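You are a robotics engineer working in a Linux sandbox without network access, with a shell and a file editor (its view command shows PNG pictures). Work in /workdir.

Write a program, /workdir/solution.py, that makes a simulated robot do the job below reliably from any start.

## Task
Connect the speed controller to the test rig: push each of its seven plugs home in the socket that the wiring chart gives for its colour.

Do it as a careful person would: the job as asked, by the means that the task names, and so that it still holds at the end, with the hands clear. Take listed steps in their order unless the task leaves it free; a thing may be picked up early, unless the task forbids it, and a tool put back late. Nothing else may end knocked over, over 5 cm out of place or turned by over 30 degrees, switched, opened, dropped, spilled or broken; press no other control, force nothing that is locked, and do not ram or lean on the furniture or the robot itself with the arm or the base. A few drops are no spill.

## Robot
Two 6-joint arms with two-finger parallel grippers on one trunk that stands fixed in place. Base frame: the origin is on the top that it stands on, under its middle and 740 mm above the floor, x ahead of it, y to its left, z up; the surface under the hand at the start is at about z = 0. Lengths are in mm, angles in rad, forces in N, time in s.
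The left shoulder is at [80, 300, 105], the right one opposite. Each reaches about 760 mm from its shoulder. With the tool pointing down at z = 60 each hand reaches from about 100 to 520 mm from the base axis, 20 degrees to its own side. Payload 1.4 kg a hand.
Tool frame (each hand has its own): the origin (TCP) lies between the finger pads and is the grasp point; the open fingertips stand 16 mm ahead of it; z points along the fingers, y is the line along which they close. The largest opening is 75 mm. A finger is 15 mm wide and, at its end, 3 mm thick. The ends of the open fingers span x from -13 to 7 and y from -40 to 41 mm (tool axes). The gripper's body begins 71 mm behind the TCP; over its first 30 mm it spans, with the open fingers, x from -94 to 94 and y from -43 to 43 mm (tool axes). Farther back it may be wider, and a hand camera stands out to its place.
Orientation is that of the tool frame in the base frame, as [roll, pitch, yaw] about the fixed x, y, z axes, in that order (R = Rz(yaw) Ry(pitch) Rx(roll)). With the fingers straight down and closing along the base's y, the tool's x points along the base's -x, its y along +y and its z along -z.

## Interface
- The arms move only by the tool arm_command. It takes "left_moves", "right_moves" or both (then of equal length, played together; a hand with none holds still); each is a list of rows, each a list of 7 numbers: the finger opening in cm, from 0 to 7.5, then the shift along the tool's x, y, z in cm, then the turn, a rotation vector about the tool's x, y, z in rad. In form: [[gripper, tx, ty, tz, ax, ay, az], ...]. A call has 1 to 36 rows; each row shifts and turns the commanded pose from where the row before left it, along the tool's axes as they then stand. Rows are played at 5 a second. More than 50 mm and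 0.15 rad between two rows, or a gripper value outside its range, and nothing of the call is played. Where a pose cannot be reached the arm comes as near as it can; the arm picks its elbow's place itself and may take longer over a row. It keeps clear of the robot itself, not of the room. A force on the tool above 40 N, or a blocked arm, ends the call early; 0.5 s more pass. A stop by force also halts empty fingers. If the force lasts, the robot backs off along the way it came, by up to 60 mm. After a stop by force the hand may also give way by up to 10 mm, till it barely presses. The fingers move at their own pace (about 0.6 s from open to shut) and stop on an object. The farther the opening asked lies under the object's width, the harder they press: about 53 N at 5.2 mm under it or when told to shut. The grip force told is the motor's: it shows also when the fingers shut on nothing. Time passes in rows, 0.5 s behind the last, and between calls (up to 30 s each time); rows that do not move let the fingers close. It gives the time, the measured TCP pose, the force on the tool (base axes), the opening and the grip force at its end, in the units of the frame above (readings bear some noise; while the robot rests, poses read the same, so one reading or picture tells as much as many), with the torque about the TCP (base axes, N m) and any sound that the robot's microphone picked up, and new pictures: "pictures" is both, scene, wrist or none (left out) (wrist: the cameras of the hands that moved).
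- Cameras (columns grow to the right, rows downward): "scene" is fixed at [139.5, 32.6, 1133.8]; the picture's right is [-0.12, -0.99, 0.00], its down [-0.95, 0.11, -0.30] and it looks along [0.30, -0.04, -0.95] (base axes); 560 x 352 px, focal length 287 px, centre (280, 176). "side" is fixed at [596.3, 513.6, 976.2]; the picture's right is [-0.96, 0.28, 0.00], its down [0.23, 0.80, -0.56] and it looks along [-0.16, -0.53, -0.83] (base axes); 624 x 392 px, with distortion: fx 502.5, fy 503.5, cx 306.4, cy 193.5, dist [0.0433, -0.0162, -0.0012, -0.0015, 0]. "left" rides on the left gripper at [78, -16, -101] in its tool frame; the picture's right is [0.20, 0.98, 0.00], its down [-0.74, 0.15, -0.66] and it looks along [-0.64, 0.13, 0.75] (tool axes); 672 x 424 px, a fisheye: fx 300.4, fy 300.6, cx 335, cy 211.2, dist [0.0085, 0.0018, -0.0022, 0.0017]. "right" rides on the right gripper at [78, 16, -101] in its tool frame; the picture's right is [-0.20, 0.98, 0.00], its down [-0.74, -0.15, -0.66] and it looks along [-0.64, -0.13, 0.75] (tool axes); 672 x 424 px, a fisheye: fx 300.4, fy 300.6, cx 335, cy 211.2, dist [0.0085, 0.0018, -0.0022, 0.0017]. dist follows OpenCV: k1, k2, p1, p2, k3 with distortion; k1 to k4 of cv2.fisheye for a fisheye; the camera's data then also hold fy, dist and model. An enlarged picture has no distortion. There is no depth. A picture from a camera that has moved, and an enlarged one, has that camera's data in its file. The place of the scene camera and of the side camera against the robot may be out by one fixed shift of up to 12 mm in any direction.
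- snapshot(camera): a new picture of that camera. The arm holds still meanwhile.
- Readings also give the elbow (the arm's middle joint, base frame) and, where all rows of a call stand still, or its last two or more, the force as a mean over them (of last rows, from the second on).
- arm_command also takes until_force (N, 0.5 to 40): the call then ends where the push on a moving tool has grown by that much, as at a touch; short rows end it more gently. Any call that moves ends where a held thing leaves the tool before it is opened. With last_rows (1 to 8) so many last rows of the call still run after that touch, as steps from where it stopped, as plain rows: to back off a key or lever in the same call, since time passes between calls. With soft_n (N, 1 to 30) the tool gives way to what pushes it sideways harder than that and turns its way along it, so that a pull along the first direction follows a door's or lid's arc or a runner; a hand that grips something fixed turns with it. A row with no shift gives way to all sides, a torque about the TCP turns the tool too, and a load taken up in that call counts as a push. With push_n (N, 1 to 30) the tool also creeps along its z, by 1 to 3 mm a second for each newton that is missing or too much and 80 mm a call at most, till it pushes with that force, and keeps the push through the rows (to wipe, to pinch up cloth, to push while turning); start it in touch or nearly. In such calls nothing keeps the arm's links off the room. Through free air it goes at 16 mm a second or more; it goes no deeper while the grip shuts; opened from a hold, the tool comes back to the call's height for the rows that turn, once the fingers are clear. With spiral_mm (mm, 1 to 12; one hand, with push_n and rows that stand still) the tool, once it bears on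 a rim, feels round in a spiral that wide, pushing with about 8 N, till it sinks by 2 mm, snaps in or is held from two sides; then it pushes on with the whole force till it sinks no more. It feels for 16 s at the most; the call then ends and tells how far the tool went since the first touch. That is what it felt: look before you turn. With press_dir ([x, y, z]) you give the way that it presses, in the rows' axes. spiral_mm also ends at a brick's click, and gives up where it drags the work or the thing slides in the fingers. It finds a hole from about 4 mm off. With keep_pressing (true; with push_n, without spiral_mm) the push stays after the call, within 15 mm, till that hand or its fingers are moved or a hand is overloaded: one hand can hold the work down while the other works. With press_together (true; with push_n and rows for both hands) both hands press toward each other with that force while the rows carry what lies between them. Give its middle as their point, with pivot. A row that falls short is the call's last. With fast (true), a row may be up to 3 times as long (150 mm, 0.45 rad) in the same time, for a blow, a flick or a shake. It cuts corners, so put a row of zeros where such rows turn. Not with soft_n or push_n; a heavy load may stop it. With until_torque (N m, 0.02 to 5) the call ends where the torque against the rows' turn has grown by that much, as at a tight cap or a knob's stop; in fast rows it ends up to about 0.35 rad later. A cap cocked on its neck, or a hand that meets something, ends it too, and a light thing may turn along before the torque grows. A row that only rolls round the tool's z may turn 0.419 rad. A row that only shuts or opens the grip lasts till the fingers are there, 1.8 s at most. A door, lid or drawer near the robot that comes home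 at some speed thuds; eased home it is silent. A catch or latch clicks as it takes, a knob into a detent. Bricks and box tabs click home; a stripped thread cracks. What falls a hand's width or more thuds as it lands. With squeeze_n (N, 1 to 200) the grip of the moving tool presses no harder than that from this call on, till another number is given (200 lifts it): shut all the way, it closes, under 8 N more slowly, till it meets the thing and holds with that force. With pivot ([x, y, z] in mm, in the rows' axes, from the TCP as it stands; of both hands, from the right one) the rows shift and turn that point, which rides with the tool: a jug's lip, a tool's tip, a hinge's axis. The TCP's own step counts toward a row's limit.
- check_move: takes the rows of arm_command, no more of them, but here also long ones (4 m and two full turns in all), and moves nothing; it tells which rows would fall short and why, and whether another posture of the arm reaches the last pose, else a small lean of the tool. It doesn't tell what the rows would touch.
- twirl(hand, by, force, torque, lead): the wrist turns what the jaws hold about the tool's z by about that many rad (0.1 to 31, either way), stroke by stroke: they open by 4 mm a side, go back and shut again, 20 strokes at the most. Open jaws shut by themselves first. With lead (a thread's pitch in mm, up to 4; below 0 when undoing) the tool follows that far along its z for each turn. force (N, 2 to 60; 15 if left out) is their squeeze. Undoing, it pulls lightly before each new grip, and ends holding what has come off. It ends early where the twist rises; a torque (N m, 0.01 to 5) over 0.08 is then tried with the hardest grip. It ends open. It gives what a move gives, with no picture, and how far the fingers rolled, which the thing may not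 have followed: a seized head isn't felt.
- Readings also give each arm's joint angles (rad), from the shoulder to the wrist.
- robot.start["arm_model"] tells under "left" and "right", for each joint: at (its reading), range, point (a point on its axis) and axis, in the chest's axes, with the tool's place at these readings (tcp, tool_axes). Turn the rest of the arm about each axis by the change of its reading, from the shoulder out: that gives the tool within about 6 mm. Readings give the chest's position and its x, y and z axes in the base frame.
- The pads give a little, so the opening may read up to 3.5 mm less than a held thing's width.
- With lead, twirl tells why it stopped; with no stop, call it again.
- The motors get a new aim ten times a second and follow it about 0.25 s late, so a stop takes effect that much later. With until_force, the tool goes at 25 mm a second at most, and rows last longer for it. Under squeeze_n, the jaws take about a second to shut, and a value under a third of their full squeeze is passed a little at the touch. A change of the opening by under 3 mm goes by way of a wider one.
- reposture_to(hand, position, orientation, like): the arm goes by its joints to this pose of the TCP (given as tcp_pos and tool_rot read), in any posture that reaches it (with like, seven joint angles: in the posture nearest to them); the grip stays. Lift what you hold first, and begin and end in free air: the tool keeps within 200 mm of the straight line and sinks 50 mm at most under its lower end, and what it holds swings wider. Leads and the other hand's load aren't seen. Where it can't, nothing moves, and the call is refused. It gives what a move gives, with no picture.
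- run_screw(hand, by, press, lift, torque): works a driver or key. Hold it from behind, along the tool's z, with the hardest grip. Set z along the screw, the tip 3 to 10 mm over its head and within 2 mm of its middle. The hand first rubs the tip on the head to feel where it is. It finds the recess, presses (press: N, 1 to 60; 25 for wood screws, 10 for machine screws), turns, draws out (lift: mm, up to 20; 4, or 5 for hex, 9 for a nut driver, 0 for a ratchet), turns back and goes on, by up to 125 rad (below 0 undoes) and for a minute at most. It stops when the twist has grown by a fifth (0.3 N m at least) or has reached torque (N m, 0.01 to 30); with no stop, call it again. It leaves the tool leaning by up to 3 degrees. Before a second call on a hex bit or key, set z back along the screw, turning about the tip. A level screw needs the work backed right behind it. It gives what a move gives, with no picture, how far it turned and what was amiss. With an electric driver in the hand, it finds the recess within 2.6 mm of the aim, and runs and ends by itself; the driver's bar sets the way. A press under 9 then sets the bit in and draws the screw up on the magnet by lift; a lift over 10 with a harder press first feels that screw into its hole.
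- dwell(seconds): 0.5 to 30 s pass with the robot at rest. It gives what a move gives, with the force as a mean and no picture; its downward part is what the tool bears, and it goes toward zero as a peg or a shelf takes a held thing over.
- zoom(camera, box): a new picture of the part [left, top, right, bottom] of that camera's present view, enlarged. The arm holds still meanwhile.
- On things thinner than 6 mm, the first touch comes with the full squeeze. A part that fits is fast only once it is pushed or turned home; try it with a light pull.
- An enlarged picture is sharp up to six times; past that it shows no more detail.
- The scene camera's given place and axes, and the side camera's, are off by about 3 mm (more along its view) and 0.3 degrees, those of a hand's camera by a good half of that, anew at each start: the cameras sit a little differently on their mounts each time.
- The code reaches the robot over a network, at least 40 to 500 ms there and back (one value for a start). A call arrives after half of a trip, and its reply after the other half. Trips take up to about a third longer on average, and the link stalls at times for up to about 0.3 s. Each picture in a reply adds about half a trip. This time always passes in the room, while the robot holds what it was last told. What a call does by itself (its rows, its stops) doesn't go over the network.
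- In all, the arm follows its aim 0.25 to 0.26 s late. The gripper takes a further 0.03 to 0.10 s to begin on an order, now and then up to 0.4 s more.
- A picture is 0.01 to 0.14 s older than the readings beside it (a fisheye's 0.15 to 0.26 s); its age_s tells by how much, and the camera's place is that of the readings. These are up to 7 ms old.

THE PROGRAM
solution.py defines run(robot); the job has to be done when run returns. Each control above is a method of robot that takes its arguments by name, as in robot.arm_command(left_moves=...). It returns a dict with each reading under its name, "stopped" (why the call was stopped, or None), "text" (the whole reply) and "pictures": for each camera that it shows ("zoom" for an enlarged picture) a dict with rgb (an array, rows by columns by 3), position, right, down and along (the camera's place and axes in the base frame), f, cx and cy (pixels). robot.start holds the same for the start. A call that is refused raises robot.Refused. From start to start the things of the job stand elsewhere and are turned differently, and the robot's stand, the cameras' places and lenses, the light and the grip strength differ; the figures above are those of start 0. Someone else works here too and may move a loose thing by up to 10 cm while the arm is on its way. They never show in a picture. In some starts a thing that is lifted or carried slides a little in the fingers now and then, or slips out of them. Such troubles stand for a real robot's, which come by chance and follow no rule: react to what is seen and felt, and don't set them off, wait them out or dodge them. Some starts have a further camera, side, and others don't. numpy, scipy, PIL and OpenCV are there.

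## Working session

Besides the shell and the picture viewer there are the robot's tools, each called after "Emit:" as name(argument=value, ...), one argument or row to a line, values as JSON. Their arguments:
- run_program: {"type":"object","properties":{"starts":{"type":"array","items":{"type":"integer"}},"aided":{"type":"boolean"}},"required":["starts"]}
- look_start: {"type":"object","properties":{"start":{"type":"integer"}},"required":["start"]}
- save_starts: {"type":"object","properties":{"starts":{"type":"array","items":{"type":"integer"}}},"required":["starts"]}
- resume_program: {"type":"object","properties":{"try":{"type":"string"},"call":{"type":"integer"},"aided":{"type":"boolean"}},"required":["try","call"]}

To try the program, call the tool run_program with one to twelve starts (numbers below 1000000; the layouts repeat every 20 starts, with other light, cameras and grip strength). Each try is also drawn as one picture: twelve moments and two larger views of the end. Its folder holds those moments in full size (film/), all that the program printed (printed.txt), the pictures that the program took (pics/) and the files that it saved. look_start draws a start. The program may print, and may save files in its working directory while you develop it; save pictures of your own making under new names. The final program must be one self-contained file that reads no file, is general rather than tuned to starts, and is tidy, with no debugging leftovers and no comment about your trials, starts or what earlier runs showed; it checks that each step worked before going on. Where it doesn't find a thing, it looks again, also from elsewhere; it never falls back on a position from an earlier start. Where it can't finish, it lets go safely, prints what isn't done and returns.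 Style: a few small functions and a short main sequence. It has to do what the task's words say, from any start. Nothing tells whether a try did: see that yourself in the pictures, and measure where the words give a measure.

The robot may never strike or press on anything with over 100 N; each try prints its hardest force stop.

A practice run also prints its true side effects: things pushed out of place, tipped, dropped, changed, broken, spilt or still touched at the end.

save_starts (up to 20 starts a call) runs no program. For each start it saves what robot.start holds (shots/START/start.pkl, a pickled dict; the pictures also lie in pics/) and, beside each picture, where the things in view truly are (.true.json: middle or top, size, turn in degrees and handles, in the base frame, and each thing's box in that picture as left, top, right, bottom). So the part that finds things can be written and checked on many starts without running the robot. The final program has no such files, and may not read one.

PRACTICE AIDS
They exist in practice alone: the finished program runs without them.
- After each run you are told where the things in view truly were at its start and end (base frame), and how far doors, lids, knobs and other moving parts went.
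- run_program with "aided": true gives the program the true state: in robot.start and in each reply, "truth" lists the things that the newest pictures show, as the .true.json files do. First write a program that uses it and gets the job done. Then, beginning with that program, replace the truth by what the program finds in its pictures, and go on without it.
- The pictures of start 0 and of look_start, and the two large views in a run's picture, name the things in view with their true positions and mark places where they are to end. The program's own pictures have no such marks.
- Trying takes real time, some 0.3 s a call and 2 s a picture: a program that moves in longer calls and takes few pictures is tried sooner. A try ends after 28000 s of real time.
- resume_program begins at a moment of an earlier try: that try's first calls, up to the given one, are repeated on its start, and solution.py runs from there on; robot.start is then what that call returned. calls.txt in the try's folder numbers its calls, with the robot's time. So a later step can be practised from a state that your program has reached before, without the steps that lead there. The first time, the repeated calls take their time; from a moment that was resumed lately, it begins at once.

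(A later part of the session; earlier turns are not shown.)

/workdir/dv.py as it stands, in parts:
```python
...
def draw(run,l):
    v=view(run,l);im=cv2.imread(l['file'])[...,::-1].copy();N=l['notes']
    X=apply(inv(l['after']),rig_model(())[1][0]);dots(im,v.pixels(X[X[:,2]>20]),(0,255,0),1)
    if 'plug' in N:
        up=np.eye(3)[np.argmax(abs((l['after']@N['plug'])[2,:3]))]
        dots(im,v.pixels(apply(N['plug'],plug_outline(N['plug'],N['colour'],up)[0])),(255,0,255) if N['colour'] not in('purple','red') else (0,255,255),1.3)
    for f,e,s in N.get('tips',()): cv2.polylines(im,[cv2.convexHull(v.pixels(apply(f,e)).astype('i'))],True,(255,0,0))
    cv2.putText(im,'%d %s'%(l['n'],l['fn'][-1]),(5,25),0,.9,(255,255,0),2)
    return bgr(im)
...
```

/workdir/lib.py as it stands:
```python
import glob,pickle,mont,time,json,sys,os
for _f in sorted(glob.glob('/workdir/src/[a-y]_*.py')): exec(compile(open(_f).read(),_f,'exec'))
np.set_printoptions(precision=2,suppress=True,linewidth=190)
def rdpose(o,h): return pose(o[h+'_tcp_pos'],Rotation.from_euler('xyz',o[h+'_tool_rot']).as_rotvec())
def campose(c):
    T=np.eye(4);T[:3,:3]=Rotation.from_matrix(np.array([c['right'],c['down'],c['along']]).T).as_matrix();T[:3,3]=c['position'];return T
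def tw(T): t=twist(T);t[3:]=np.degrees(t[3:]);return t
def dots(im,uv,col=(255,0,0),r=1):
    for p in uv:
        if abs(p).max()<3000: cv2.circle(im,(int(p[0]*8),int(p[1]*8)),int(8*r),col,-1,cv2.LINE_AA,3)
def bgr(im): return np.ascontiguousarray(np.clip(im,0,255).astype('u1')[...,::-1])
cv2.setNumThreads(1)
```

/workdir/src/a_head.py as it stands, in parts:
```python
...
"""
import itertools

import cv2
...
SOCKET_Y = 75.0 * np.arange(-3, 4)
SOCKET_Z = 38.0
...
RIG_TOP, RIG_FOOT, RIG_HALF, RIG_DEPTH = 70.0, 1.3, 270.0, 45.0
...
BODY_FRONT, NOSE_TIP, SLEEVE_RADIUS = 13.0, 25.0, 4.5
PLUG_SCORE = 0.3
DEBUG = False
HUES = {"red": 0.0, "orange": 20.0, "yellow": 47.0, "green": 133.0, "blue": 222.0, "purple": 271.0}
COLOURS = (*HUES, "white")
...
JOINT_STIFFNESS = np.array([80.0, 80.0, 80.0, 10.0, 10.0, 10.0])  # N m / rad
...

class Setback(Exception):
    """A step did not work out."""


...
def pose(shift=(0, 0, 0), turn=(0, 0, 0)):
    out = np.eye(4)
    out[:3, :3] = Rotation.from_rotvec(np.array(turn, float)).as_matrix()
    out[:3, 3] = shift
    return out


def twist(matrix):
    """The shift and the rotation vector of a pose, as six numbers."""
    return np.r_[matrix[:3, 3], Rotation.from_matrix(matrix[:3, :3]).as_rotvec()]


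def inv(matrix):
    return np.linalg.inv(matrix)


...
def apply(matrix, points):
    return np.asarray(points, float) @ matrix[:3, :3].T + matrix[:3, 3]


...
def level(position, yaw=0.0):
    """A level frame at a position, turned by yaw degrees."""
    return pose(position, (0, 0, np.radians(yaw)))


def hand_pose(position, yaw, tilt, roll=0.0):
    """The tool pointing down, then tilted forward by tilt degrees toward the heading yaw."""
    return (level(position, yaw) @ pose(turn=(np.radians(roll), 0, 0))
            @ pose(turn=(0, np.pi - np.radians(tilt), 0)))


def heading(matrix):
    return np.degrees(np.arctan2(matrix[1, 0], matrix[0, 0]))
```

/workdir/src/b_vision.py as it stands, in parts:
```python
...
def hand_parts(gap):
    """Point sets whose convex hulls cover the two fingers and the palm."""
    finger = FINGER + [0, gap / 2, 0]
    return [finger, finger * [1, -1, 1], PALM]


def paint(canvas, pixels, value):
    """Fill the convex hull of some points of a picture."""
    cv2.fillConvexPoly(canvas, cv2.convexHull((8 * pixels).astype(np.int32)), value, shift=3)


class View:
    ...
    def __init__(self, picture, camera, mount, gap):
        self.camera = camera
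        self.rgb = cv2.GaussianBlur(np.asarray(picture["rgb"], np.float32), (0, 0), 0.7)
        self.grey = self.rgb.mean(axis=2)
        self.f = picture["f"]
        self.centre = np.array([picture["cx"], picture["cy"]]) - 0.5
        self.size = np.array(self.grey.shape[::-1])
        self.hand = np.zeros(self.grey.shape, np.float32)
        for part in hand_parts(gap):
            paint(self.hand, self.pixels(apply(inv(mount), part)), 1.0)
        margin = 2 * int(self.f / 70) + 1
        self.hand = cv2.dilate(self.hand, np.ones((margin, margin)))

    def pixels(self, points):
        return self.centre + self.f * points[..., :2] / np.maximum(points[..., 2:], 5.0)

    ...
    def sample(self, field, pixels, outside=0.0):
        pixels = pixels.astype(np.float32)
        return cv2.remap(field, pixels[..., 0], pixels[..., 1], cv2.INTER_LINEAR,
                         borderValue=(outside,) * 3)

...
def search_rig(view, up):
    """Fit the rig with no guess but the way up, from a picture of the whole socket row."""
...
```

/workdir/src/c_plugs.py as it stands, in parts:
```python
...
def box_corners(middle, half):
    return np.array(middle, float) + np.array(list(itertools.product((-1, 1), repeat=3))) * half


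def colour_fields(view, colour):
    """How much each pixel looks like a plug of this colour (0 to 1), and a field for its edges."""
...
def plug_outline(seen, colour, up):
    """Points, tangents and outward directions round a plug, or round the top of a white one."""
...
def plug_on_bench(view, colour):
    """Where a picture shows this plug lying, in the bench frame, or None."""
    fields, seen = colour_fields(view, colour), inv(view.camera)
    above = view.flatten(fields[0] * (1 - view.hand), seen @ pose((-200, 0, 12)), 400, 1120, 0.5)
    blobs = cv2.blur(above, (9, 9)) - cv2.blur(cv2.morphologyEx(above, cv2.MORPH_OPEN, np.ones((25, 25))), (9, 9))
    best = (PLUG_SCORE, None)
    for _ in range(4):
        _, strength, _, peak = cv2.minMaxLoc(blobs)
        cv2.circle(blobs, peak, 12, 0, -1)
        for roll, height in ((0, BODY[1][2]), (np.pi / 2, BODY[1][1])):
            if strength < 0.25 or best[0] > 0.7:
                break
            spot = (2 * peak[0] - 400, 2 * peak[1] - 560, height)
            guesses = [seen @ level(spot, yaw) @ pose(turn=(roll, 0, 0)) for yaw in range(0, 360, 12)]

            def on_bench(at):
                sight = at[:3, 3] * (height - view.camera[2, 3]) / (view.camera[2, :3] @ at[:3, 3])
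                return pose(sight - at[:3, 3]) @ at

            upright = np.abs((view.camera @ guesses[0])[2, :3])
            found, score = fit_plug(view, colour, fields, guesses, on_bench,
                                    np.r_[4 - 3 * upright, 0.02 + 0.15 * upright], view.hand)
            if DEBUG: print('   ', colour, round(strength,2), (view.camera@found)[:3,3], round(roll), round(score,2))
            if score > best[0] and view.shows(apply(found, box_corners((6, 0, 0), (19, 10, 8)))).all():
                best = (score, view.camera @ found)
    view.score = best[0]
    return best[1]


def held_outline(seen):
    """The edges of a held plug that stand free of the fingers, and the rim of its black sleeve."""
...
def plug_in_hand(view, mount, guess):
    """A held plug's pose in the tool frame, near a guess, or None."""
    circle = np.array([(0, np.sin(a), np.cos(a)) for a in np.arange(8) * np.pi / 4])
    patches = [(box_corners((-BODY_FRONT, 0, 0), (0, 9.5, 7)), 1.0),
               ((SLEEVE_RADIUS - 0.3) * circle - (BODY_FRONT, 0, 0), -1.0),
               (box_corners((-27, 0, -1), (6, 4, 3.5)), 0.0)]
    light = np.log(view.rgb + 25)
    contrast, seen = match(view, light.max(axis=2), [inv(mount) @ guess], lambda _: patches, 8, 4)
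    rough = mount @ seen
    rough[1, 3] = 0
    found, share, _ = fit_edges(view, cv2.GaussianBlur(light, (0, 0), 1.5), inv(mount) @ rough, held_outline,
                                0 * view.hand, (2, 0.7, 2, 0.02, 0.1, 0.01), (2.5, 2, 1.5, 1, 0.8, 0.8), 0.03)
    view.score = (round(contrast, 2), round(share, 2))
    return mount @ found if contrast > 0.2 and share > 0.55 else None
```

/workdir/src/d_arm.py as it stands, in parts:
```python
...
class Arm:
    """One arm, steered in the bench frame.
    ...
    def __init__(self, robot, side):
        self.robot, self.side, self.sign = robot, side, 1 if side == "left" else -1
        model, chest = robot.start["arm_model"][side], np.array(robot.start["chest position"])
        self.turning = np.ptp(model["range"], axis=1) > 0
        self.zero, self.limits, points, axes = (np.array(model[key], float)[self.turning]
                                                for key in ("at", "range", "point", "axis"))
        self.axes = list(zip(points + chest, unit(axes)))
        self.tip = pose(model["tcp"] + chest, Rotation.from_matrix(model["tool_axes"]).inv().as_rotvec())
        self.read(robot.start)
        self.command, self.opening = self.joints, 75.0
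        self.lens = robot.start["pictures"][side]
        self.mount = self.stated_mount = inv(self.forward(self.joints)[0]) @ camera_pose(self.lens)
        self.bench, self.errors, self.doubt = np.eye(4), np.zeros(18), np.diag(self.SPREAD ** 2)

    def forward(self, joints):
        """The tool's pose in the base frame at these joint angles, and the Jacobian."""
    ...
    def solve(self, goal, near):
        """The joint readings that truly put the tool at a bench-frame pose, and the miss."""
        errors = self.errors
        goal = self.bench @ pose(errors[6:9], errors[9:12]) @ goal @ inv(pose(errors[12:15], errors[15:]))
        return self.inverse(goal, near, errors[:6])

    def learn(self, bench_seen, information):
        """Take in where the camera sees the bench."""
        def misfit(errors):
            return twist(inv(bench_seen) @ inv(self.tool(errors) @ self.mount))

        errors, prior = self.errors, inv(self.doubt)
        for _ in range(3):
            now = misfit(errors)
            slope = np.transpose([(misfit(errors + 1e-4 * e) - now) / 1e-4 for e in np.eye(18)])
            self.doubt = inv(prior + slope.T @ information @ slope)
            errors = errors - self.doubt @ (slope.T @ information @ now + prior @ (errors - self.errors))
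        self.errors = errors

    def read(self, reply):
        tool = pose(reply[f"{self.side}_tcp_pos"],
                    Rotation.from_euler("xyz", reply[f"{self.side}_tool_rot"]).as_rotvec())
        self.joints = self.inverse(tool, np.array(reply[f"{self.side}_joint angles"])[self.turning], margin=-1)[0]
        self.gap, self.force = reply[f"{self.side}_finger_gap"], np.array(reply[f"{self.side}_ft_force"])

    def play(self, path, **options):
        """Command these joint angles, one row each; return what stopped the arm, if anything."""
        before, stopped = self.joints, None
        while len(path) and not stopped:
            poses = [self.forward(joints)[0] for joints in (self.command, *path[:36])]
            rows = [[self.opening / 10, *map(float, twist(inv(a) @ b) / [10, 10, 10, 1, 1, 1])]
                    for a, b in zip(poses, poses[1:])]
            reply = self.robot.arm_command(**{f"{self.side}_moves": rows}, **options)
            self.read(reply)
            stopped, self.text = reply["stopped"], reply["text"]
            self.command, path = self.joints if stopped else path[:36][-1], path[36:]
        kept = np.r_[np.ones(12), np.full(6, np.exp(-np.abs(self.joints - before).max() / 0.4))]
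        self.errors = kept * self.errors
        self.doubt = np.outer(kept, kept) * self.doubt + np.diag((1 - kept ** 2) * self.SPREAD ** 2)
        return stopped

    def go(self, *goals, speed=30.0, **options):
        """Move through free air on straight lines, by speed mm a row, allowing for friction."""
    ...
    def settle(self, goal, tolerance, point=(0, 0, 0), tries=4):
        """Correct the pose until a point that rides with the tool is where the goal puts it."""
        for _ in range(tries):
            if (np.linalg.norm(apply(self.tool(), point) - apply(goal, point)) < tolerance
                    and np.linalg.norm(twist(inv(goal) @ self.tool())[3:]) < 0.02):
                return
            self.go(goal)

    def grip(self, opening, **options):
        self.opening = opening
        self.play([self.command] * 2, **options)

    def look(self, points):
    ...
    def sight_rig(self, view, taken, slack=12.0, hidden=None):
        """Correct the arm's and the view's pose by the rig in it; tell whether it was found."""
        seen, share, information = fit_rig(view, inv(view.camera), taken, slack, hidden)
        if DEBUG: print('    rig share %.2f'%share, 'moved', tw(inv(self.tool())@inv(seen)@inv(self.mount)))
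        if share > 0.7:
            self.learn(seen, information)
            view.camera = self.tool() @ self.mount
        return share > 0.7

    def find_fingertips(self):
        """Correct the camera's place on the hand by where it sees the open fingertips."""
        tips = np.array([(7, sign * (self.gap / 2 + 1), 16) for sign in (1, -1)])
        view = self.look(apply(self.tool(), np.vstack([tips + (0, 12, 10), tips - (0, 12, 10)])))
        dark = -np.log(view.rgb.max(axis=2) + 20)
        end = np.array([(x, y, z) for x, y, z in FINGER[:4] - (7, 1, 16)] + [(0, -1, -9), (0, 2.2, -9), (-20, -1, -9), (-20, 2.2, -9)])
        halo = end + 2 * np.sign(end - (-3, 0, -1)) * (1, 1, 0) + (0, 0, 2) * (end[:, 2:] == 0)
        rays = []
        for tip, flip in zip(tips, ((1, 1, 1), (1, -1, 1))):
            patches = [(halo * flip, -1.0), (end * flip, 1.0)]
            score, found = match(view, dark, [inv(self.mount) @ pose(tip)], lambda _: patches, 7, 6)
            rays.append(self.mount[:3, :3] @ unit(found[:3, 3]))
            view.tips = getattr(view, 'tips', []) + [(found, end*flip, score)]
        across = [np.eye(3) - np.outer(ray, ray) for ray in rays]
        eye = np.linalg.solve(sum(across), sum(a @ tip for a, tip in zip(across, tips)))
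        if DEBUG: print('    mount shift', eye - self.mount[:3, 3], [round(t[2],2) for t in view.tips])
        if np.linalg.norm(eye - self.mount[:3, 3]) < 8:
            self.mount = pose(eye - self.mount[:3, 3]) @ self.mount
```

```bash
cd /workdir && python - <<'E'
s=open('src/a_head.py').read()
s=s.replace("DEBUG = False\n","")
open('src/a_head.py','w').write(s)
s=open('src/c_plugs.py').read()
s=s.replace("            if DEBUG: print('   ', colour, round(strength,2), (view.camera@found)[:3,3], round(roll), round(score,2))\n","")
s=s.replace("    view.score = best[0]\n","    view.score = round(best[0], 2)  # dev\n    if best[1] is not None: view.plugs.append((colour, seen @ best[1], False))  # dev\n")
s=s.replace("    view.score = (round(contrast, 2), round(share, 2))\n    return mount @ found if contrast > 0.2 and share > 0.55 else None","    view.score = '%.2f/%.2f' % (contrast, share); view.plugs.append(('', found, True))  # dev\n    return mount @ found if contrast > 0.2 and share > 0.5 else None")
open('src/c_plugs.py','w').write(s)
s=open('src/b_vision.py').read()
s=s.replace("        self.camera = camera\n","        self.camera = camera\n        self.plugs = []  # dev\n")
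open('src/b_vision.py','w').write(s)
s=open('src/d_arm.py').read()
s=s.replace("        if DEBUG: print('    rig share %.2f'%share, 'moved', tw(inv(self.tool())@inv(seen)@inv(self.mount)))\n","        note('    rig [%d] %.2f'%(view.n,share), tw(inv(self.tool())@inv(seen)@inv(self.mount)))  # dev\n")
s=s.replace("[(found, end*flip, score)]\n","[(found, end*flip, score)]  # dev\n")
s=s.replace("        if DEBUG: print('    mount shift', eye - self.mount[:3, 3], [round(t[2],2) for t in view.tips])\n","        note('    mount shift', eye - self.mount[:3, 3], [round(t[2],2) for t in view.tips])  # dev\n")
s=s.replace("self.mount = self.stated_mount = inv","self.mount = inv")
s=s.replace("        self.command, self.opening = self.joints, 75.0\n","        self.command, self.opening, self.heard = self.joints, 75.0, \"\"\n")
s=s.replace('''            stopped, self.text = reply["stopped"], reply["text"]
''','''            stopped = reply["stopped"]
            self.heard += " ".join(line for line in reply["text"].splitlines() if line.startswith("heard"))
''')
s=s.replace('''    def learn(self, bench_seen''','''    def reaches(self, goal, margin=0.1):
        """Whether the arm gets to this pose with so many rad left at every joint."""
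        joints, miss = self.solve(goal, self.zero * (1, 1, 1, 0.5, 1, 1))
        return miss < 1 and np.abs(self.limits - joints[:, None]).min() > margin

    def learn(self, bench_seen''')
s=s.replace('''    def grip(self, opening, **options):
        self.opening = opening
        self.play([self.command] * 2, **options)
''','''    def press(self, goal, point, *forces):
        """Bear along the bench's x with each force in turn, at a point that rides with the tool.

        The joints are soft, so each is commanded beyond the goal by as much as its load bends it.
        """
        joints = self.solve(goal, self.joints)[0]
        tool, jacobian = self.forward(joints + self.errors[:6])
        way, lever = tool[:3, :3] @ goal[0, :3], tool[:3, :3] @ point
        bend = jacobian.T @ np.r_[way, np.cross(lever, way)] / 1000 / JOINT_STIFFNESS
        path = [self.command]
        for force in forces:
            change = joints + force * bend - path[-1]
            steps = int(np.abs(change).max() / 0.07) + 1
            path += list(path[-1] + np.outer(np.arange(1, steps + 1) / steps, change))
        return self.play(path[1:])

    def set_fingers(self, opening):
        self.opening = opening
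        self.play([self.command] * 2)
''')
open('src/d_arm.py','w').write(s)
E
cat > src/e_plan.py <<'E'


# ---------------------------------------------------------------- what is known, and planning

class Job:
    """The arms, the wiring, where the loose plugs were last seen and which are home."""

    def __init__(self, robot):
        self.arms = [Arm(robot, "left"), Arm(robot, "right")]
        self.busy = list(self.arms)
        self.wiring, self.lying, self.home = {}, {}, set()
        self.setbacks = dict.fromkeys(COLOURS, 0)

    def seat(self, colour, depth=0.0):
        """The plug's pose when it is home, or when it lacks -depth of that."""
        return pose((depth - BODY_FRONT, SOCKET_Y[self.wiring[colour]], SOCKET_Z))

    def taken(self):
        return [self.wiring[colour] for colour in self.home]

    def inserters(self, colour):
        """The arms that reach this plug's socket with ease, the nearer one first."""
        seat = self.seat(colour)
        arms = [arm for arm in self.arms if arm.reaches(seat @ GRIP, 0.35)]
        return sorted(arms, key=lambda arm: -arm.sign * seat[1, 3])


def raised(matrix, height):
    """The pose lifted straight up to at least this height."""
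    return pose((0, 0, max(0.0, height - matrix[2, 3]))) @ matrix


def hand_clearance(job, colour, tool, opening):
    """How far the hand stays from the rig, what stands behind it and the other plugs."""
    shares = np.linspace(0, 0.5, 5)[:, None, None, None]
    points = apply(tool, np.vstack([(part[:, None] * shares + part * (1 - shares)).reshape(-1, 3)
                                    for part in hand_parts(opening)]))
    boxes = [(pose((125, 0, 0)), (125, RIG_HALF, RIG_TOP)), (pose((125 + RIG_DEPTH, 0, 0)), (125, RIG_HALF, 170))]
    boxes += [(job.seat(other), (32, 11, 8)) for other in job.home - {colour}]
    boxes += [(at @ pose((2, 0, 0)), (23, 11, 8)) for other, at in job.lying.items() if other != colour]
    return min(np.linalg.norm(np.maximum(np.abs(apply(inv(at), points)) - half, 0), axis=1).min()
               for at, half in boxes)


def plan_grip(job, arm, colour, plug):
    """The tool's pose and opening for taking a plug from behind, leaning aside if need be, or None."""
    upright = level(plug[:3, 3], heading(plug))
    for lean, opening in itertools.product((0, 10, -10, 20, -20), (36, 29)):
        lift = opening / 2 * np.sin(np.radians(abs(lean)))
        tool = upright @ pose((0, 0, lift), (np.radians(lean), 0, 0)) @ GRIP
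        if (hand_clearance(job, colour, tool, opening) > 3 and arm.reaches(tool)
                and arm.reaches(pose((0, 0, HOVER)) @ tool, 0.05)):
            return tool, opening
    return None


def lead_course(job, colour):
    """Points on the bench near which this plug's lead will lie once the plug is home."""
    socket, tail = job.seat(colour)[1, 3], apply(job.lying[colour], (-40, 0, 0))[1]
    back = np.arange(30.0, 200.0, 5)
    return np.c_[-back, socket + (tail - socket) * np.interp(back, (45, 100, 190), (0, 0.35, 0.85))]


def in_the_way(job, colour):
    """The loose plugs that this one's lead would cover."""
    course = lead_course(job, colour)
    return [other for other, at in job.lying.items() if other != colour
            and np.linalg.norm(course - apply(at, (-5, 0, 0))[:2], axis=1).min() < LEAD_ROOM]


def free_spot(job, view, colour, wish, arms, avoid=()):
    """A bare place near the wished pose where all these arms can take the plug."""
    def cell(points):
        return (np.asarray(points)[..., :2] - (-300, -450)) / 2

    above = functools.partial(view.flatten, plane=inv(view.camera) @ pose((-150, 0, 3)),
                              width=300, height=900, scale=0.5)
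    light = np.log(above(cv2.GaussianBlur(view.rgb, (0, 0), 1) * (1 - view.hand[..., None])) + 25)
    edges = (cv2.morphologyEx(light, cv2.MORPH_GRADIENT, np.ones((3, 3))).max(2) > 0.15).astype(np.uint8)
    edges[cv2.dilate(above(colour_fields(view, colour)[0]), np.ones((7, 7))) > 0.4] = 0
    paint(edges, cell(apply(job.lying[colour], box_corners((0, 0, 0), (34, 22, 0)))), 0)
    edges[light.max(2) < np.log(26)] = 1
    for point in avoid:
        cv2.circle(edges, tuple(map(int, cell(point))), int(LEAD_ROOM - 22) // 2, 1, -1)
    room = 2 * cv2.distanceTransform(1 - edges, cv2.DIST_L2, 5)
    spots = np.mgrid[-175:-70:5, -350:351:5, 8:9].reshape(3, -1).T
    spine = spots[:, None] + np.outer((-18, -5, 8, 18), wish[:3, 0])
    cost = (np.linalg.norm(spots - wish[:3, 3], axis=1)
            - 12 * np.minimum(view.sample(room, cell(spine)).min(1), 27))
    view.room = room  # dev
    for spot in spots[np.argsort(cost)[:400:2]]:
        plug = level(spot, heading(wish))
        if all(plan_grip(job, arm, colour, plug) for arm in arms):
            note('    spot', spot, 'wish', wish[:2, 3], 'room', view.sample(room, cell(spot + np.outer((-18, -5, 8, 18), wish[:3, 0]))[None]))  # dev
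            return plug
    raise Setback("there is no free place to lay it")
E
cat > src/f_steps.py <<'E'


# ---------------------------------------------------------------- looking round

def park(job, keep=None):
    """Draw back every arm that is out, except the one to keep."""
    for arm in job.busy:
        if arm is not keep:
            arm.opening = 75.0
            arm.go(raised(arm.tool(), TRAVEL_Z), hand_pose((-190, 340 * arm.sign, 185), 0, 15))
    job.busy = [keep] if keep else []


def find_rig(arm):
    """Calibrate the hand camera and fix the bench frame.  Till then, poses are in the base frame."""
    arm.go(hand_pose((250, 310 * arm.sign, 130), 0, 0))
    arm.find_fingertips()
    for x, y, z, tilt in ((280, 90, 230, 42), (230, 60, 260, 42), (300, 150, 260, 35), (200, 20, 220, 30)):
        arm.go(hand_pose((x, y * arm.sign, z), -8 * arm.sign, tilt))
        view = arm.look(box_corners((x + 210, 0, 35), (0, 420, 45)))
        seen, share, information = search_rig(view, view.camera[2, :3])
        note(arm.side, 'rig share %.2f' % share)  # dev
        if share > 0.9:
            bench = view.camera @ seen
            arm.bench = level((*bench[:2, 3], 0), heading(bench))
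            arm.learn(seen, information)
            return
    raise Setback("the rig was not found")


def look_over(job, arm, y, x=-190):
    """Look down on the bench round y and note where the loose plugs lie."""
    park(job, keep=arm)
    arm.opening = 75.0
    arm.go(raised(arm.tool(), TRAVEL_Z), hand_pose((x, arm.sign * max(arm.sign * y, 60), 190), 0, 15))
    view = arm.look(box_corners((x + 85, y, 0), (125, 210, 0)))
    arm.sight_rig(view, job.taken(), 25)
    for colour in set(COLOURS) - job.home:
        found = plug_on_bench(view, colour)
        if found is not None and view.score > 0.5:
            job.lying[colour] = found
            note('    see', colour, view.score, tw(found)[[0, 1, 2, 3, 5]])  # dev
    return view


def search(job):
    """Look for the plugs whose place is not known, from one place after another."""
    for x, y, arm in itertools.product((-190, -130, -280), (170, 300, 40), job.arms):
        if len(job.lying) + len(job.home) < len(COLOURS):
            look_over(job, arm, arm.sign * y, x)


# ---------------------------------------------------------------- handling a plug

def measure_grip(arm, grip):
    """Where the held plug sits in the hand, if it is held well."""
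    view = arm.look(apply(arm.tool() @ grip, box_corners((0, 0, 0), (22, 22, 18))))
    found = plug_in_hand(view, arm.mount, grip)
    note('    in hand [%d]' % view.n, view.score, None if found is None else tw(GRIP @ found)[[0, 1, 2, 4]], 'gap', arm.gap)  # dev
    if found is None or (np.abs(twist(GRIP @ found)) > (7, 3, 6, 0.2, 0.25, 0.2)).any():
        raise Setback("it does not sit well in the fingers")
    return found


def pick(job, arm, colour):
    """Take the plug off the bench; return its pose in the tool frame."""
    for _ in range(3):
        plug = job.lying.pop(colour)
        tool, arm.opening = plan_grip(job, arm, colour, plug) or (None, arm.opening)
        if tool is None:
            raise Setback("the hand cannot get at it")
        above = pose((0, 0, HOVER)) @ tool
        arm.go(*[raised(above, TRAVEL_Z)] * int(arm.tool()[2, 3] > TRAVEL_Z), above)
        view = arm.look(np.vstack([apply(plug, box_corners((0, 0, 0), (50, 50, 0))),
                                   box_corners((0, apply(plug, (40, 0, 0))[1], SOCKET_Z), (0, 60, 20))]))
        arm.sight_rig(view, job.taken())
        found = plug_on_bench(view, colour)
        if found is None:
            raise Setback("it is no longer where it was")
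        job.lying[colour] = found
        note('    plug [%d]' % view.n, view.score, tw(inv(plug) @ found), 'opening', arm.opening, 'lean', tw(inv(plug) @ tool @ inv(GRIP))[3].round())  # dev
        if (np.abs(twist(inv(plug) @ found)) < (12, 12, 12, 9, 9, 0.3)).all():
            break
    tool, arm.opening = plan_grip(job, arm, colour, found) or (None, arm.opening)
    if tool is None:
        raise Setback("the hand cannot get at it")
    arm.go(pose((0, 0, 25)) @ tool, tool, speed=15)
    arm.settle(tool, 1.5, tries=3)
    arm.set_fingers(0)
    note('    closed', arm.gap, tw(inv(tool) @ arm.tool()))  # dev
    del job.lying[colour]
    if not GAP_HELD[0] < arm.gap < GAP_HELD[1]:
        raise Setback("the fingers did not close on the plug alone")
    return inv(GRIP)


def carry(arm, grip, goal):
    """Lift the plug over the others, clear of the rig, and bring it to the goal."""
    start = raised(arm.tool() @ grip, CARRY_Z)
    clear = pose((min(0.0, -60 - start[0, 3]), 0, 0)) @ start
    stopped = arm.go(*(at @ inv(grip) for at in (start, clear, raised(goal, CARRY_Z), goal)),
                     speed=12, until_force=SNAG_FORCE)
    note('    carried', arm.force, 'gap', arm.gap)  # dev
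    if stopped or arm.gap < GAP_HELD[0]:
        raise Setback("it caught or slipped on the way")


def let_go(arm, opening=32.0):
    """Open the fingers and draw them up and away."""
    arm.set_fingers(opening)
    arm.go(pose((0, 0, HOVER)) @ arm.tool() @ pose((0, 0, -10)), speed=15)


def lay_down(arm, grip, spot):
    carry(arm, grip, pose((0, 0, 6)) @ spot)
    arm.go(spot @ inv(grip), speed=3)
    let_go(arm)


def line_up(job, arm, colour, grip):
    """Bring the nose to the socket's mouth, measuring plug and socket on the way."""
    for depth, slack in ((-40, 8), (-16, 0)):
        goal = job.seat(colour, depth) @ inv(grip)
        arm.settle(goal, 2, tries=2)
        grip = measure_grip(arm, grip)
        view = arm.look(box_corners(job.seat(colour, BODY_FRONT)[:3, 3], (0, 120, 40)))
        held = np.zeros_like(view.hand)
        paint(held, view.pixels(apply(inv(arm.mount) @ grip, box_corners((3, 0, 0), (25, 12, 10)))), 1.0)
        if not arm.sight_rig(view, job.taken(), slack, held):
            raise Setback("the socket is not to be seen")
    nose = apply(grip, (NOSE_TIP, 0, 0))
    for _ in range(5):
        arm.go(job.seat(colour, -14) @ inv(grip))
        miss = apply(inv(job.seat(colour)) @ arm.tool(), nose)
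        note('    tip', miss - (25, 0, 0))  # dev
        if np.linalg.norm(miss[1:]) < 0.6:
            break
    return grip


def push_home(job, arm, colour, grip):
    """Push the lined-up plug in till it snaps and try it with a light pull; tell whether it holds."""
    def press(depth, *forces):
        arm.press(job.seat(colour, depth) @ inv(grip), apply(grip, (20, 0, 0)), *forces)
        reached = (inv(job.seat(colour)) @ arm.tool() @ grip)[0, 3]
        note('    press', depth, forces, 'tip', apply(inv(job.seat(colour)) @ arm.tool() @ grip, (25, 0, 0)) - (25, 0, 0), arm.force, arm.heard)  # dev
        return reached

    arm.heard = ""
    press(-10, 1, 2, 2)
    if press(-6, 3, 4, 5, 6, 6) > -7.5:
        for force in PUSH_FORCES:
            rest = press(0, force, force, 0)
            if "snap" in arm.heard:
                break
        press(rest, -PULL_FORCE, -PULL_FORCE)
        if press(rest, 0, 0) > rest - 2.5 and "snap" in arm.heard and "pop" not in arm.heard:
            return True
    press(-18, -PULL_FORCE, 0, 0)
    return False


def insert(job, arm, colour, grip):
    carry(arm, grip, job.seat(colour, -40))
    for _ in range(3):
        grip = line_up(job, arm, colour, grip)
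        if push_home(job, arm, colour, grip):
            job.home.add(colour)
            let_go(arm)
            arm.look(box_corners(job.seat(colour)[:3, 3], (30, 60, 25)))  # dev
            return
    raise Setback("it does not go home")


# ---------------------------------------------------------------- the job

def arm_for(job, colour):
    """An arm that can take the plug, if possible one that also reaches its socket."""
    plug = job.lying[colour]
    near = sorted(job.arms, key=lambda arm: -arm.sign * plug[1, 3])
    able = job.inserters(colour)
    for arm in sorted(near, key=lambda arm: arm not in able):
        if plan_grip(job, arm, colour, plug):
            return arm
    return near[0]


def next_colour(job):
    """The plug that covers the fewest others and needs no change of hands; those near the rig first."""
    def trouble(colour):
        sideways = abs(job.seat(colour)[1, 3] - job.lying[colour][1, 3])
        return sideways > 250, job.setbacks[colour] // 2, len(in_the_way(job, colour)), -job.lying[colour][0, 3]
    return min(job.lying, key=trouble)


def work_on(job, colour, moved):
    """Do the next thing for this plug: clear its way, pass it to the other hand, or seat it."""
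    blockers = [other for other in in_the_way(job, colour) if other not in moved]
    subject = blockers[0] if blockers else colour
    arm, plug = arm_for(job, subject), job.lying[subject]
    able = job.inserters(colour)
    note('==', colour, 'subject', subject, arm.side, 'blockers', blockers)  # dev
    job.subject, job.arm = subject, arm
    if blockers:
        moved.add(subject)
        view = look_over(job, arm, plug[1, 3])
        spot = free_spot(job, view, subject, plug, [arm], lead_course(job, colour))
    elif arm not in able:
        wish = level((-120, job.seat(colour)[1, 3] - 90 * able[0].sign, 8), 15 * able[0].sign)
        view = look_over(job, arm, (plug[1, 3] + 2 * wish[1, 3]) / 3)
        spot = free_spot(job, view, colour, wish, [arm, able[0]])
    else:
        look_over(job, arm, plug[1, 3])
        return insert(job, arm, colour, pick(job, arm, colour))
    lay_down(arm, pick(job, arm, subject), spot)
    look_over(job, arm, spot[1, 3])


def recover(arm):
    """After a setback, put down whatever is held and lift the hand."""
    if arm.opening == 0 and arm.gap > 10 and arm.tool()[2, 3] > 26:
        here = arm.tool() @ inv(GRIP)
        back = level((min(here[0, 3], -90), here[1, 3], here[2, 3]), heading(here))
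        arm.go(back @ GRIP, pose((0, 0, 10 - here[2, 3])) @ back @ GRIP, speed=10, until_force=SNAG_FORCE)
    let_go(arm)


def run(robot):
    job, moved = Job(robot), set()
    job.busy = []
    job.arms[1].go(hand_pose((280, -330, 190), 0, 10))
    for arm in job.arms:
        park(job, keep=arm)
        find_rig(arm)
        collect(arm)  # dev
        look_over(job, arm, 170 * arm.sign)
    job.wiring = dict(white=6, blue=5, orange=4, red=3, green=2, yellow=1, purple=0)  # dev
    for _ in range(18):
        search(job)
        if not job.lying:
            break
        try:
            work_on(job, next_colour(job), moved)
        except Setback as setback:
            print(f"{job.subject}: {setback}")
            note('!!', job.subject, setback)  # dev
            job.setbacks[job.subject] += 1
            recover(job.arm)
    for arm in job.arms:  # dev
        park(job, keep=arm); arm.opening = 75; arm.go(raised(arm.tool(), TRAVEL_Z), hand_pose((-110, 110 * arm.sign, 170), 0, 22))  # dev
        for y in (40, 190): v = arm.look(box_corners((-10, y * arm.sign, 38), (35, 75, 38))); arm.sight_rig(v, job.taken())  # dev
        look_over(job, arm, 120 * arm.sign)  # dev
    park(job)
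    print("not done:", set(COLOURS) - job.home)
E
python - <<'E'
s=open('/workdir/src/a_head.py').read()
s=s.replace("import itertools\n","import functools\nimport itertools\n")
s=s.replace('''

class Setback''','''
# Handling.
HOVER, CARRY_Z, TRAVEL_Z = 45.0, 62.0, 125.0
GAP_HELD = (18.5, 21.0)
LEAD_ROOM = 40.0
SNAG_FORCE, PULL_FORCE, PUSH_FORCES = 10.0, 4.0, (15.0, 18.0, 21.0)


class Setback''')
s=s.rstrip('\n')+'''


GRIP = hand_pose((-11, 0, 11.5), 0, 30)  # the tool in the plug frame
'''
open('/workdir/src/a_head.py','w').write(s)
E
cat > src/z_dev.py <<'E'


# ======== development only
import pickle, time, traceback
np.set_printoptions(precision=1, suppress=True, linewidth=200)
cv2.setNumThreads(1)
def tw(T): t=twist(T);t[3:]=np.degrees(t[3:]);return t
LOG=[];NOTES=[]
def note(*a): NOTES.append(' '.join(map(str,a)))
def collect(arm):
    s=arm.sign
    arm.go(hand_pose((-60,60*s,230),-8*s,25))
    for y in (-130,130): v=arm.look(box_corners((18,y,50),(25,140,30)));arm.sight_rig(v,(),25)
    arm.go(hand_pose((-100,130*s,420),-12*s,62))
    arm.look(box_corners((250,0,330),(0,330,200)));arm.look(box_corners((250,0,320),(0,230,130)))
    arm.go(hand_pose((-150,130*s,250),-8*s,30))
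class Spy:
    def __init__(s,robot): s.r=robot;s.start=robot.start;s.Refused=robot.Refused;s.n=0;s.t=0
    def __getattr__(s,name):
        def f(**k):
            o=getattr(s.r,name)(**k);s.n+=1;s.t=o.get('time_s',s.t)
            if name=='arm_command':
                extra=[l for l in o['text'].split('\n') if l and 'joints allow' not in l and 'stops so far' not in l and not l.startswith('stopped') and not l.startswith(('left_','right_','time_s','chest'))]
                if extra or o['stopped']: note('  *[%d] %.0fs'%(s.n,s.t),o['stopped'] or '',' | '.join(extra)[:300])
            return o
        return f
_look=Arm.look
def look(s,points):
    v=_look(s,points);v.n=s.robot.n+1
    LOG.append(dict(n=v.n,t=s.robot.t,side=s.side,camera=v.camera.copy(),mount=s.mount.copy(),gap=s.gap,f=v.f,centre=v.centre,fn=[f.name for f in traceback.extract_stack()[-4:-1]],joints=s.joints.copy(),view=v))
    if len(LOG)>6: flush(LOG[-7])
    return v
def flush(l):
    if 'view' in l: v=l.pop('view');l['after']=v.camera;l['notes']={k:getattr(v,k) for k in ('tips','plugs','room') if hasattr(v,k)}
Arm.look=look
_run=run
def run(robot):
    t=time.process_time();spy=Spy(robot)
    try: _run(spy)
    except Exception: print(traceback.format_exc()[-900:])
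    for l in LOG: flush(l)
    pickle.dump(LOG,open('log.pkl','wb'));open('notes.txt','w').write('\n'.join(NOTES)+'\n')
    print('cpu %.0f s, robot %.0f s, calls %d, pictures %d'%(time.process_time()-t,spy.t,spy.n,len(LOG)))
E
cat > build.sh <<'E'
#!/bin/sh
# build.sh dev|final
cd /workdir
if [ "$1" = final ]; then cat src/[a-y]_*.py | grep -v '# dev$' > solution.py; else cat src/[a-y]_*.py src/z_dev.py > solution.py; fi
python -m pyflakes solution.py 2>/dev/null || python -m py_compile solution.py
E
chmod +x build.sh; ./build.sh dev; echo "def note(*a): pass" >> lib.py; sed -i 's/^def tw/\ndef tw/' lib.py; tail -3 lib.py
python - <<'E'
s=open('/workdir/dv.py').read()
a=s.index("    if 'plug' in N:");b=s.index("    for f,e,s in")
s=s[:a]+'''    for c,p,held in N.get('plugs',()):
        up=np.eye(3)[np.argmax(abs((l['after']@p)[2,:3]))]
        dots(im,v.pixels(apply(p,held_outline(p)[0] if held else plug_outline(p,c,up)[0])),(0,255,255),1.3)
'''+s[b:]
s=s.replace("'%d %s'%(l['n'],l['fn'][-1])","'%d %s %s'%(l['n'],l['side'][0],l['fn'][-1])")
open('/workdir/dv.py','w').write(s)
E
```

```text
def bgr(im): return np.ascontiguousarray(np.clip(im,0,255).astype('u1')[...,::-1])
cv2.setNumThreads(1)
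def note(*a): pass
```

Emit:
run_program(
  starts=[0,2,5,7],
)

```text
start 0: the program ran to its end; ended at 11 s after 6 calls; force stops 0; side effects: none; picture: runs/011_start0/film.png
truly, at the start (base frame, mm): green loom lead middle [304.0, -110.0, 4.0]; green loom plug middle [338.0, -46.0, 8.0], turned 3.0 degrees; purple loom lead middle [333.0, -127.0, 4.0]; purple loom plug middle [435.0, -69.0, 8.0], turned 1.0 degrees; yellow loom lead middle [260.0, -160.0, 4.0]; yellow loom plug middle [373.0, -212.0, 8.0], turned -86.0 degrees; orange loom lead middle [255.0, -187.0, 4.0]; orange loom plug middle [388.0, -254.0, 8.0], turned -92.0 degrees; blue loom lead middle [311.0, 144.0, 4.0]; blue loom plug middle [342.0, 63.0, 8.0], turned 180.0 degrees; red loom lead middle [298.0, 185.0, 4.0]; red loom plug middle [378.0, 117.0, 8.0], turned -178.0 degrees; white loom lead middle [272.0, 217.0, 4.0]; white loom plug middle [417.0, 267.0, 8.0], turned -87.0 degrees; scrap tray middle [335.0, 480.0, 13.0], turned -93.0 degrees; brass thumb nut middle [285.0, 662.0, 110.0], turned -90.0 degrees
truly, at the end (base frame, mm): green loom lead middle [304.0, -110.0, 4.0]; green loom plug middle [338.0, -46.0, 8.0], turned 3.0 degrees; purple loom lead middle [333.0, -127.0, 4.0]; purple loom plug middle [435.0, -69.0, 8.0], turned 1.0 degrees; yellow loom lead middle [260.0, -160.0, 4.0]; yellow loom plug middle [373.0, -212.0, 8.0], turned -86.0 degrees; orange loom lead middle [255.0, -187.0, 4.0]; orange loom plug middle [388.0, -254.0, 8.0], turned -92.0 degrees; blue loom lead middle [311.0, 144.0, 4.0]; blue loom plug middle [342.0, 63.0, 8.0], turned 180.0 degrees; red loom lead middle [298.0, 185.0, 4.0]; red loom plug middle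 [378.0, 117.0, 8.0], turned -178.0 degrees; white loom lead middle [272.0, 217.0, 4.0]; white loom plug middle [417.0, 267.0, 8.0], turned -87.0 degrees
 call last):
  File "solution.py", line 1045, in run
    try: _run(spy)
         ~~~~^^^^^
  File "solution.py", line 987, in run
    collect(arm)  # dev
    ~~~~~~~^^^^^
  File "solution.py", line 1018, in collect
    arm.go(hand_pose((-60,60*s,230),-8*s,25))
    ~~~~~~^^^^^^^^^^^^^^^^^^^^^^^^^^^^^^^^^^^
  File "solution.py", line 589, in go
    stopped = self.play([joints + lead for joints in path[1:] + path[-1:]], **options)
  File "solution.py", line 568, in play
    reply = self.robot.arm_command(**{f"{self.side}_moves": rows}, **options)
  File "solution.py", line 1027, in f
    o=getattr(s.r,name)(**k);s.n+=1;s.t=o.get('time_s',s.t)
    return self._answer()
           ~~~~~~~~~~~~^^
Refused: row 6 steps farther than a row can; nothing moved

cpu 4 s, robot 7 s, calls 5, pictures 2

start 2: the program ran to its end; ended at 32 s after 20 calls; force stops 0; side effects: none; picture: runs/011_start2/film.png
truly, at the start (base frame, mm): green loom lead middle [326.0, -43.0, 4.0]; green loom plug middle [371.0, 41.0, 8.0], turned -3.0 degrees; purple loom lead middle [337.0, -98.0, 4.0]; purple loom plug middle [441.0, -76.0, 8.0], turned 0.0 degrees; yellow loom lead middle [297.0, -112.0, 4.0]; yellow loom plug middle [429.0, -180.0, 8.0], turned -85.0 degrees; orange loom lead middle [281.0, -142.0, 4.0]; orange loom plug middle [426.0, -225.0, 8.0], turned -85.0 degrees; blue loom lead middle [308.0, 205.0, 4.0]; blue loom plug middle [355.0, 140.0, 8.0], turned -179.0 degrees; red loom lead middle [317.0, 240.0, 4.0]; red loom plug middle [409.0, 184.0, 8.0], turned -180.0 degrees; white loom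 lead middle [276.0, 268.0, 4.0]; white loom plug middle [423.0, 311.0, 8.0], turned -98.0 degrees; scrap tray middle [335.0, 530.0, 13.0], turned -93.0 degrees; brass thumb nut middle [285.0, 712.0, 110.0], turned -90.0 degrees
truly, at the end (base frame, mm): green loom lead middle [326.0, -43.0, 4.0]; green loom plug middle [371.0, 41.0, 8.0], turned -3.0 degrees; purple loom lead middle [337.0, -98.0, 4.0]; purple loom plug middle [441.0, -76.0, 8.0], turned 0.0 degrees; yellow loom lead middle [297.0, -112.0, 4.0]; yellow loom plug middle [429.0, -180.0, 8.0], turned -85.0 degrees; orange loom lead middle [281.0, -142.0, 4.0]; orange loom plug middle [426.0, -225.0, 8.0], turned -85.0 degrees; blue loom lead middle [308.0, 205.0, 4.0]; blue loom plug middle [355.0, 140.0, 8.0], turned -179.0 degrees; red loom lead middle [317.0, 240.0, 4.0]; red loom plug middle [409.0, 184.0, 8.0], turned -180.0 degrees; white loom lead middle [276.0, 268.0, 4.0]; white loom plug middle [423.0, 311.0, 8.0], turned -98.0 degrees; scrap tray middle [335.0, 530.0, 13.0], turned -93.0 degrees; brass thumb nut middle [285.0, 712.0, 110.0], turned -90.0 degrees
 call last):
  File "solution.py", line 1045, in run
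    try: _run(spy)
         ~~~~^^^^^
  File "solution.py", line 987, in run
    collect(arm)  # dev
    ~~~~~~~^^^^^
  File "solution.py", line 1018, in collect
    arm.go(hand_pose((-60,60*s,230),-8*s,25))
    ~~~~~~^^^^^^^^^^^^^^^^^^^^^^^^^^^^^^^^^^^
  File "solution.py", line 589, in go
    stopped = self.play([joints + lead for joints in path[1:] + path[-1:]], **options)
  File "solution.py", line 568, in play
    reply = self.robot.arm_command(**{f"{self.side}_moves": rows}, **options)
  File "solution.py", line 1027, in f
    o=getattr(s.r,name)(**k);s.n+=1;s.t=o.get('time_s',s.t)
    return self._answer()
           ~~~~~~~~~~~~^^
Refused: row 6 steps farther than a row can; nothing moved

cpu 10 s, robot 28 s, calls 19, pictures 9

start 5: the program ran to its end; ended at 425 s after 251 calls; force stops 0; side effects: none; picture: runs/011_start5/film.png
truly, at the start (base frame, mm): green loom lead middle [225.0, -83.0, 4.0]; green loom plug middle [257.0, 11.0, 8.0], turned -4.0 degrees; purple loom lead middle [212.0, -151.0, 4.0]; purple loom plug middle [297.0, -123.0, 8.0], turned 4.0 degrees; yellow loom lead middle [192.0, -160.0, 4.0]; yellow loom plug middle [325.0, -227.0, 8.0], turned -91.0 degrees; orange loom lead middle [161.0, -190.0, 4.0]; orange loom plug middle [296.0, -265.0, 8.0], turned -89.0 degrees; blue loom lead middle [209.0, 153.0, 4.0]; blue loom plug middle [247.0, 85.0, 8.0], turned 175.0 degrees; red loom lead middle [210.0, 197.0, 4.0]; red loom plug middle [293.0, 151.0, 8.0], turned 174.0 degrees; white loom lead middle [186.0, 231.0, 4.0]; white loom plug middle [332.0, 326.0, 8.0], turned -91.0 degrees; scrap tray middle [235.0, 480.0, 13.0], turned -93.0 degrees; motor leaflet middle [489.0, 700.0, 133.0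], turned -90.0 degrees
truly, at the end (base frame, mm): green loom lead middle [258.0, -83.0, 14.0]; green loom plug middle [383.0, -55.0, 38.0], turned -90.0 degrees; purple loom lead middle [235.0, -145.0, 11.0]; purple loom plug middle [383.0, -205.0, 38.0], turned -91.0 degrees; yellow loom lead middle [240.0, -125.0, 13.0]; yellow loom plug middle [383.0, -130.0, 38.0], turned -90.0 degrees; orange loom lead middle [248.0, -14.0, 14.0]; orange loom plug middle [383.0, 95.0, 38.0], turned -90.0 degrees; blue loom lead middle [247.0, 159.0, 15.0]; blue loom plug middle [383.0, 170.0, 38.0], turned -90.0 degrees; red loom lead middle [256.0, 110.0, 11.0]; red loom plug middle [383.0, 20.0, 38.0], turned -90.0 degrees; white loom lead middle [213.0, 204.0, 11.0]; white loom plug middle [383.0, 245.0, 38.0], turned -90.0 degrees; scrap tray middle [235.0, 480.0, 13.0], turned -93.0 degrees; brass thumb nut middle [185.0, 662.0, 110.0], turned -90.0 degrees
not done: set()
cpu 50 s, robot 425 s, calls 251, pictures 79

start 7: the program ran to its end; ended at 38 s after 20 calls; force stops 0; side effects: none; picture: runs/011_start7/film.png
truly, at the start (base frame, mm): green loom lead middle [332.0, -34.0, 4.0]; green loom plug middle [362.0, 58.0, 8.0], turned 8.0 degrees; purple loom lead middle [350.0, -84.0, 4.0]; purple loom plug middle [453.0, -42.0, 8.0], turned 5.0 degrees; yellow loom lead middle [304.0, -104.0, 4.0]; yellow loom plug middle [444.0, -150.0, 8.0], turned -84.0 degrees; orange loom lead middle [246.0, -138.0, 4.0]; orange loom plug middle [369.0, -199.0, 8.0], turned -83.0 degrees; blue loom lead middle [305.0, 196.0, 4.0]; blue loom plug middle [329.0, 119.0, 8.0], turned 175.0 degrees; red loom lead middle [309.0, 240.0,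 4.0]; red loom plug middle [391.0, 182.0, 8.0], turned 176.0 degrees; white loom lead middle [278.0, 271.0, 4.0]; white loom plug middle [427.0, 328.0, 8.0], turned -93.0 degrees; scrap tray middle [335.0, 530.0, 13.0], turned -93.0 degrees; brass thumb nut middle [285.0, 712.0, 110.0], turned -90.0 degrees
truly, at the end (base frame, mm): green loom lead middle [332.0, -34.0, 4.0]; green loom plug middle [362.0, 58.0, 8.0], turned 8.0 degrees; purple loom lead middle [350.0, -84.0, 4.0]; purple loom plug middle [453.0, -42.0, 8.0], turned 5.0 degrees; yellow loom lead middle [304.0, -104.0, 4.0]; yellow loom plug middle [444.0, -150.0, 8.0], turned -84.0 degrees; orange loom lead middle [246.0, -138.0, 4.0]; orange loom plug middle [369.0, -199.0, 8.0], turned -83.0 degrees; blue loom lead middle [305.0, 196.0, 4.0]; blue loom plug middle [329.0, 119.0, 8.0], turned 175.0 degrees; red loom lead middle [309.0, 240.0, 4.0]; red loom plug middle [391.0, 182.0, 8.0], turned 176.0 degrees; white loom lead middle [278.0, 271.0, 4.0]; white loom plug middle [427.0, 328.0, 8.0], turned -93.0 degrees; scrap tray middle [335.0, 530.0, 13.0], turned -93.0 degrees; brass thumb nut middle [285.0, 712.0, 110.0], turned -90.0 degrees
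 call last):
  File "solution.py", line 1045, in run
    try: _run(spy)
         ~~~~^^^^^
  File "solution.py", line 987, in run
    collect(arm)  # dev
    ~~~~~~~^^^^^
  File "solution.py", line 1018, in collect
    arm.go(hand_pose((-60,60*s,230),-8*s,25))
    ~~~~~~^^^^^^^^^^^^^^^^^^^^^^^^^^^^^^^^^^^
  File "solution.py", line 589, in go
    stopped = self.play([joints + lead for joints in path[1:] + path[-1:]], **options)
  File "solution.py", line 568, in play
    reply = self.robot.arm_command(**{f"{self.side}_moves": rows}, **options)
  File "solution.py", line 1027, in f
    o=getattr(s.r,name)(**k);s.n+=1;s.t=o.get('time_s',s.t)
    return self._answer()
           ~~~~~~~~~~~~^^
Refused: row 6 steps farther than a row can; nothing moved

cpu 11 s, robot 33 s, calls 19, pictures 9
```

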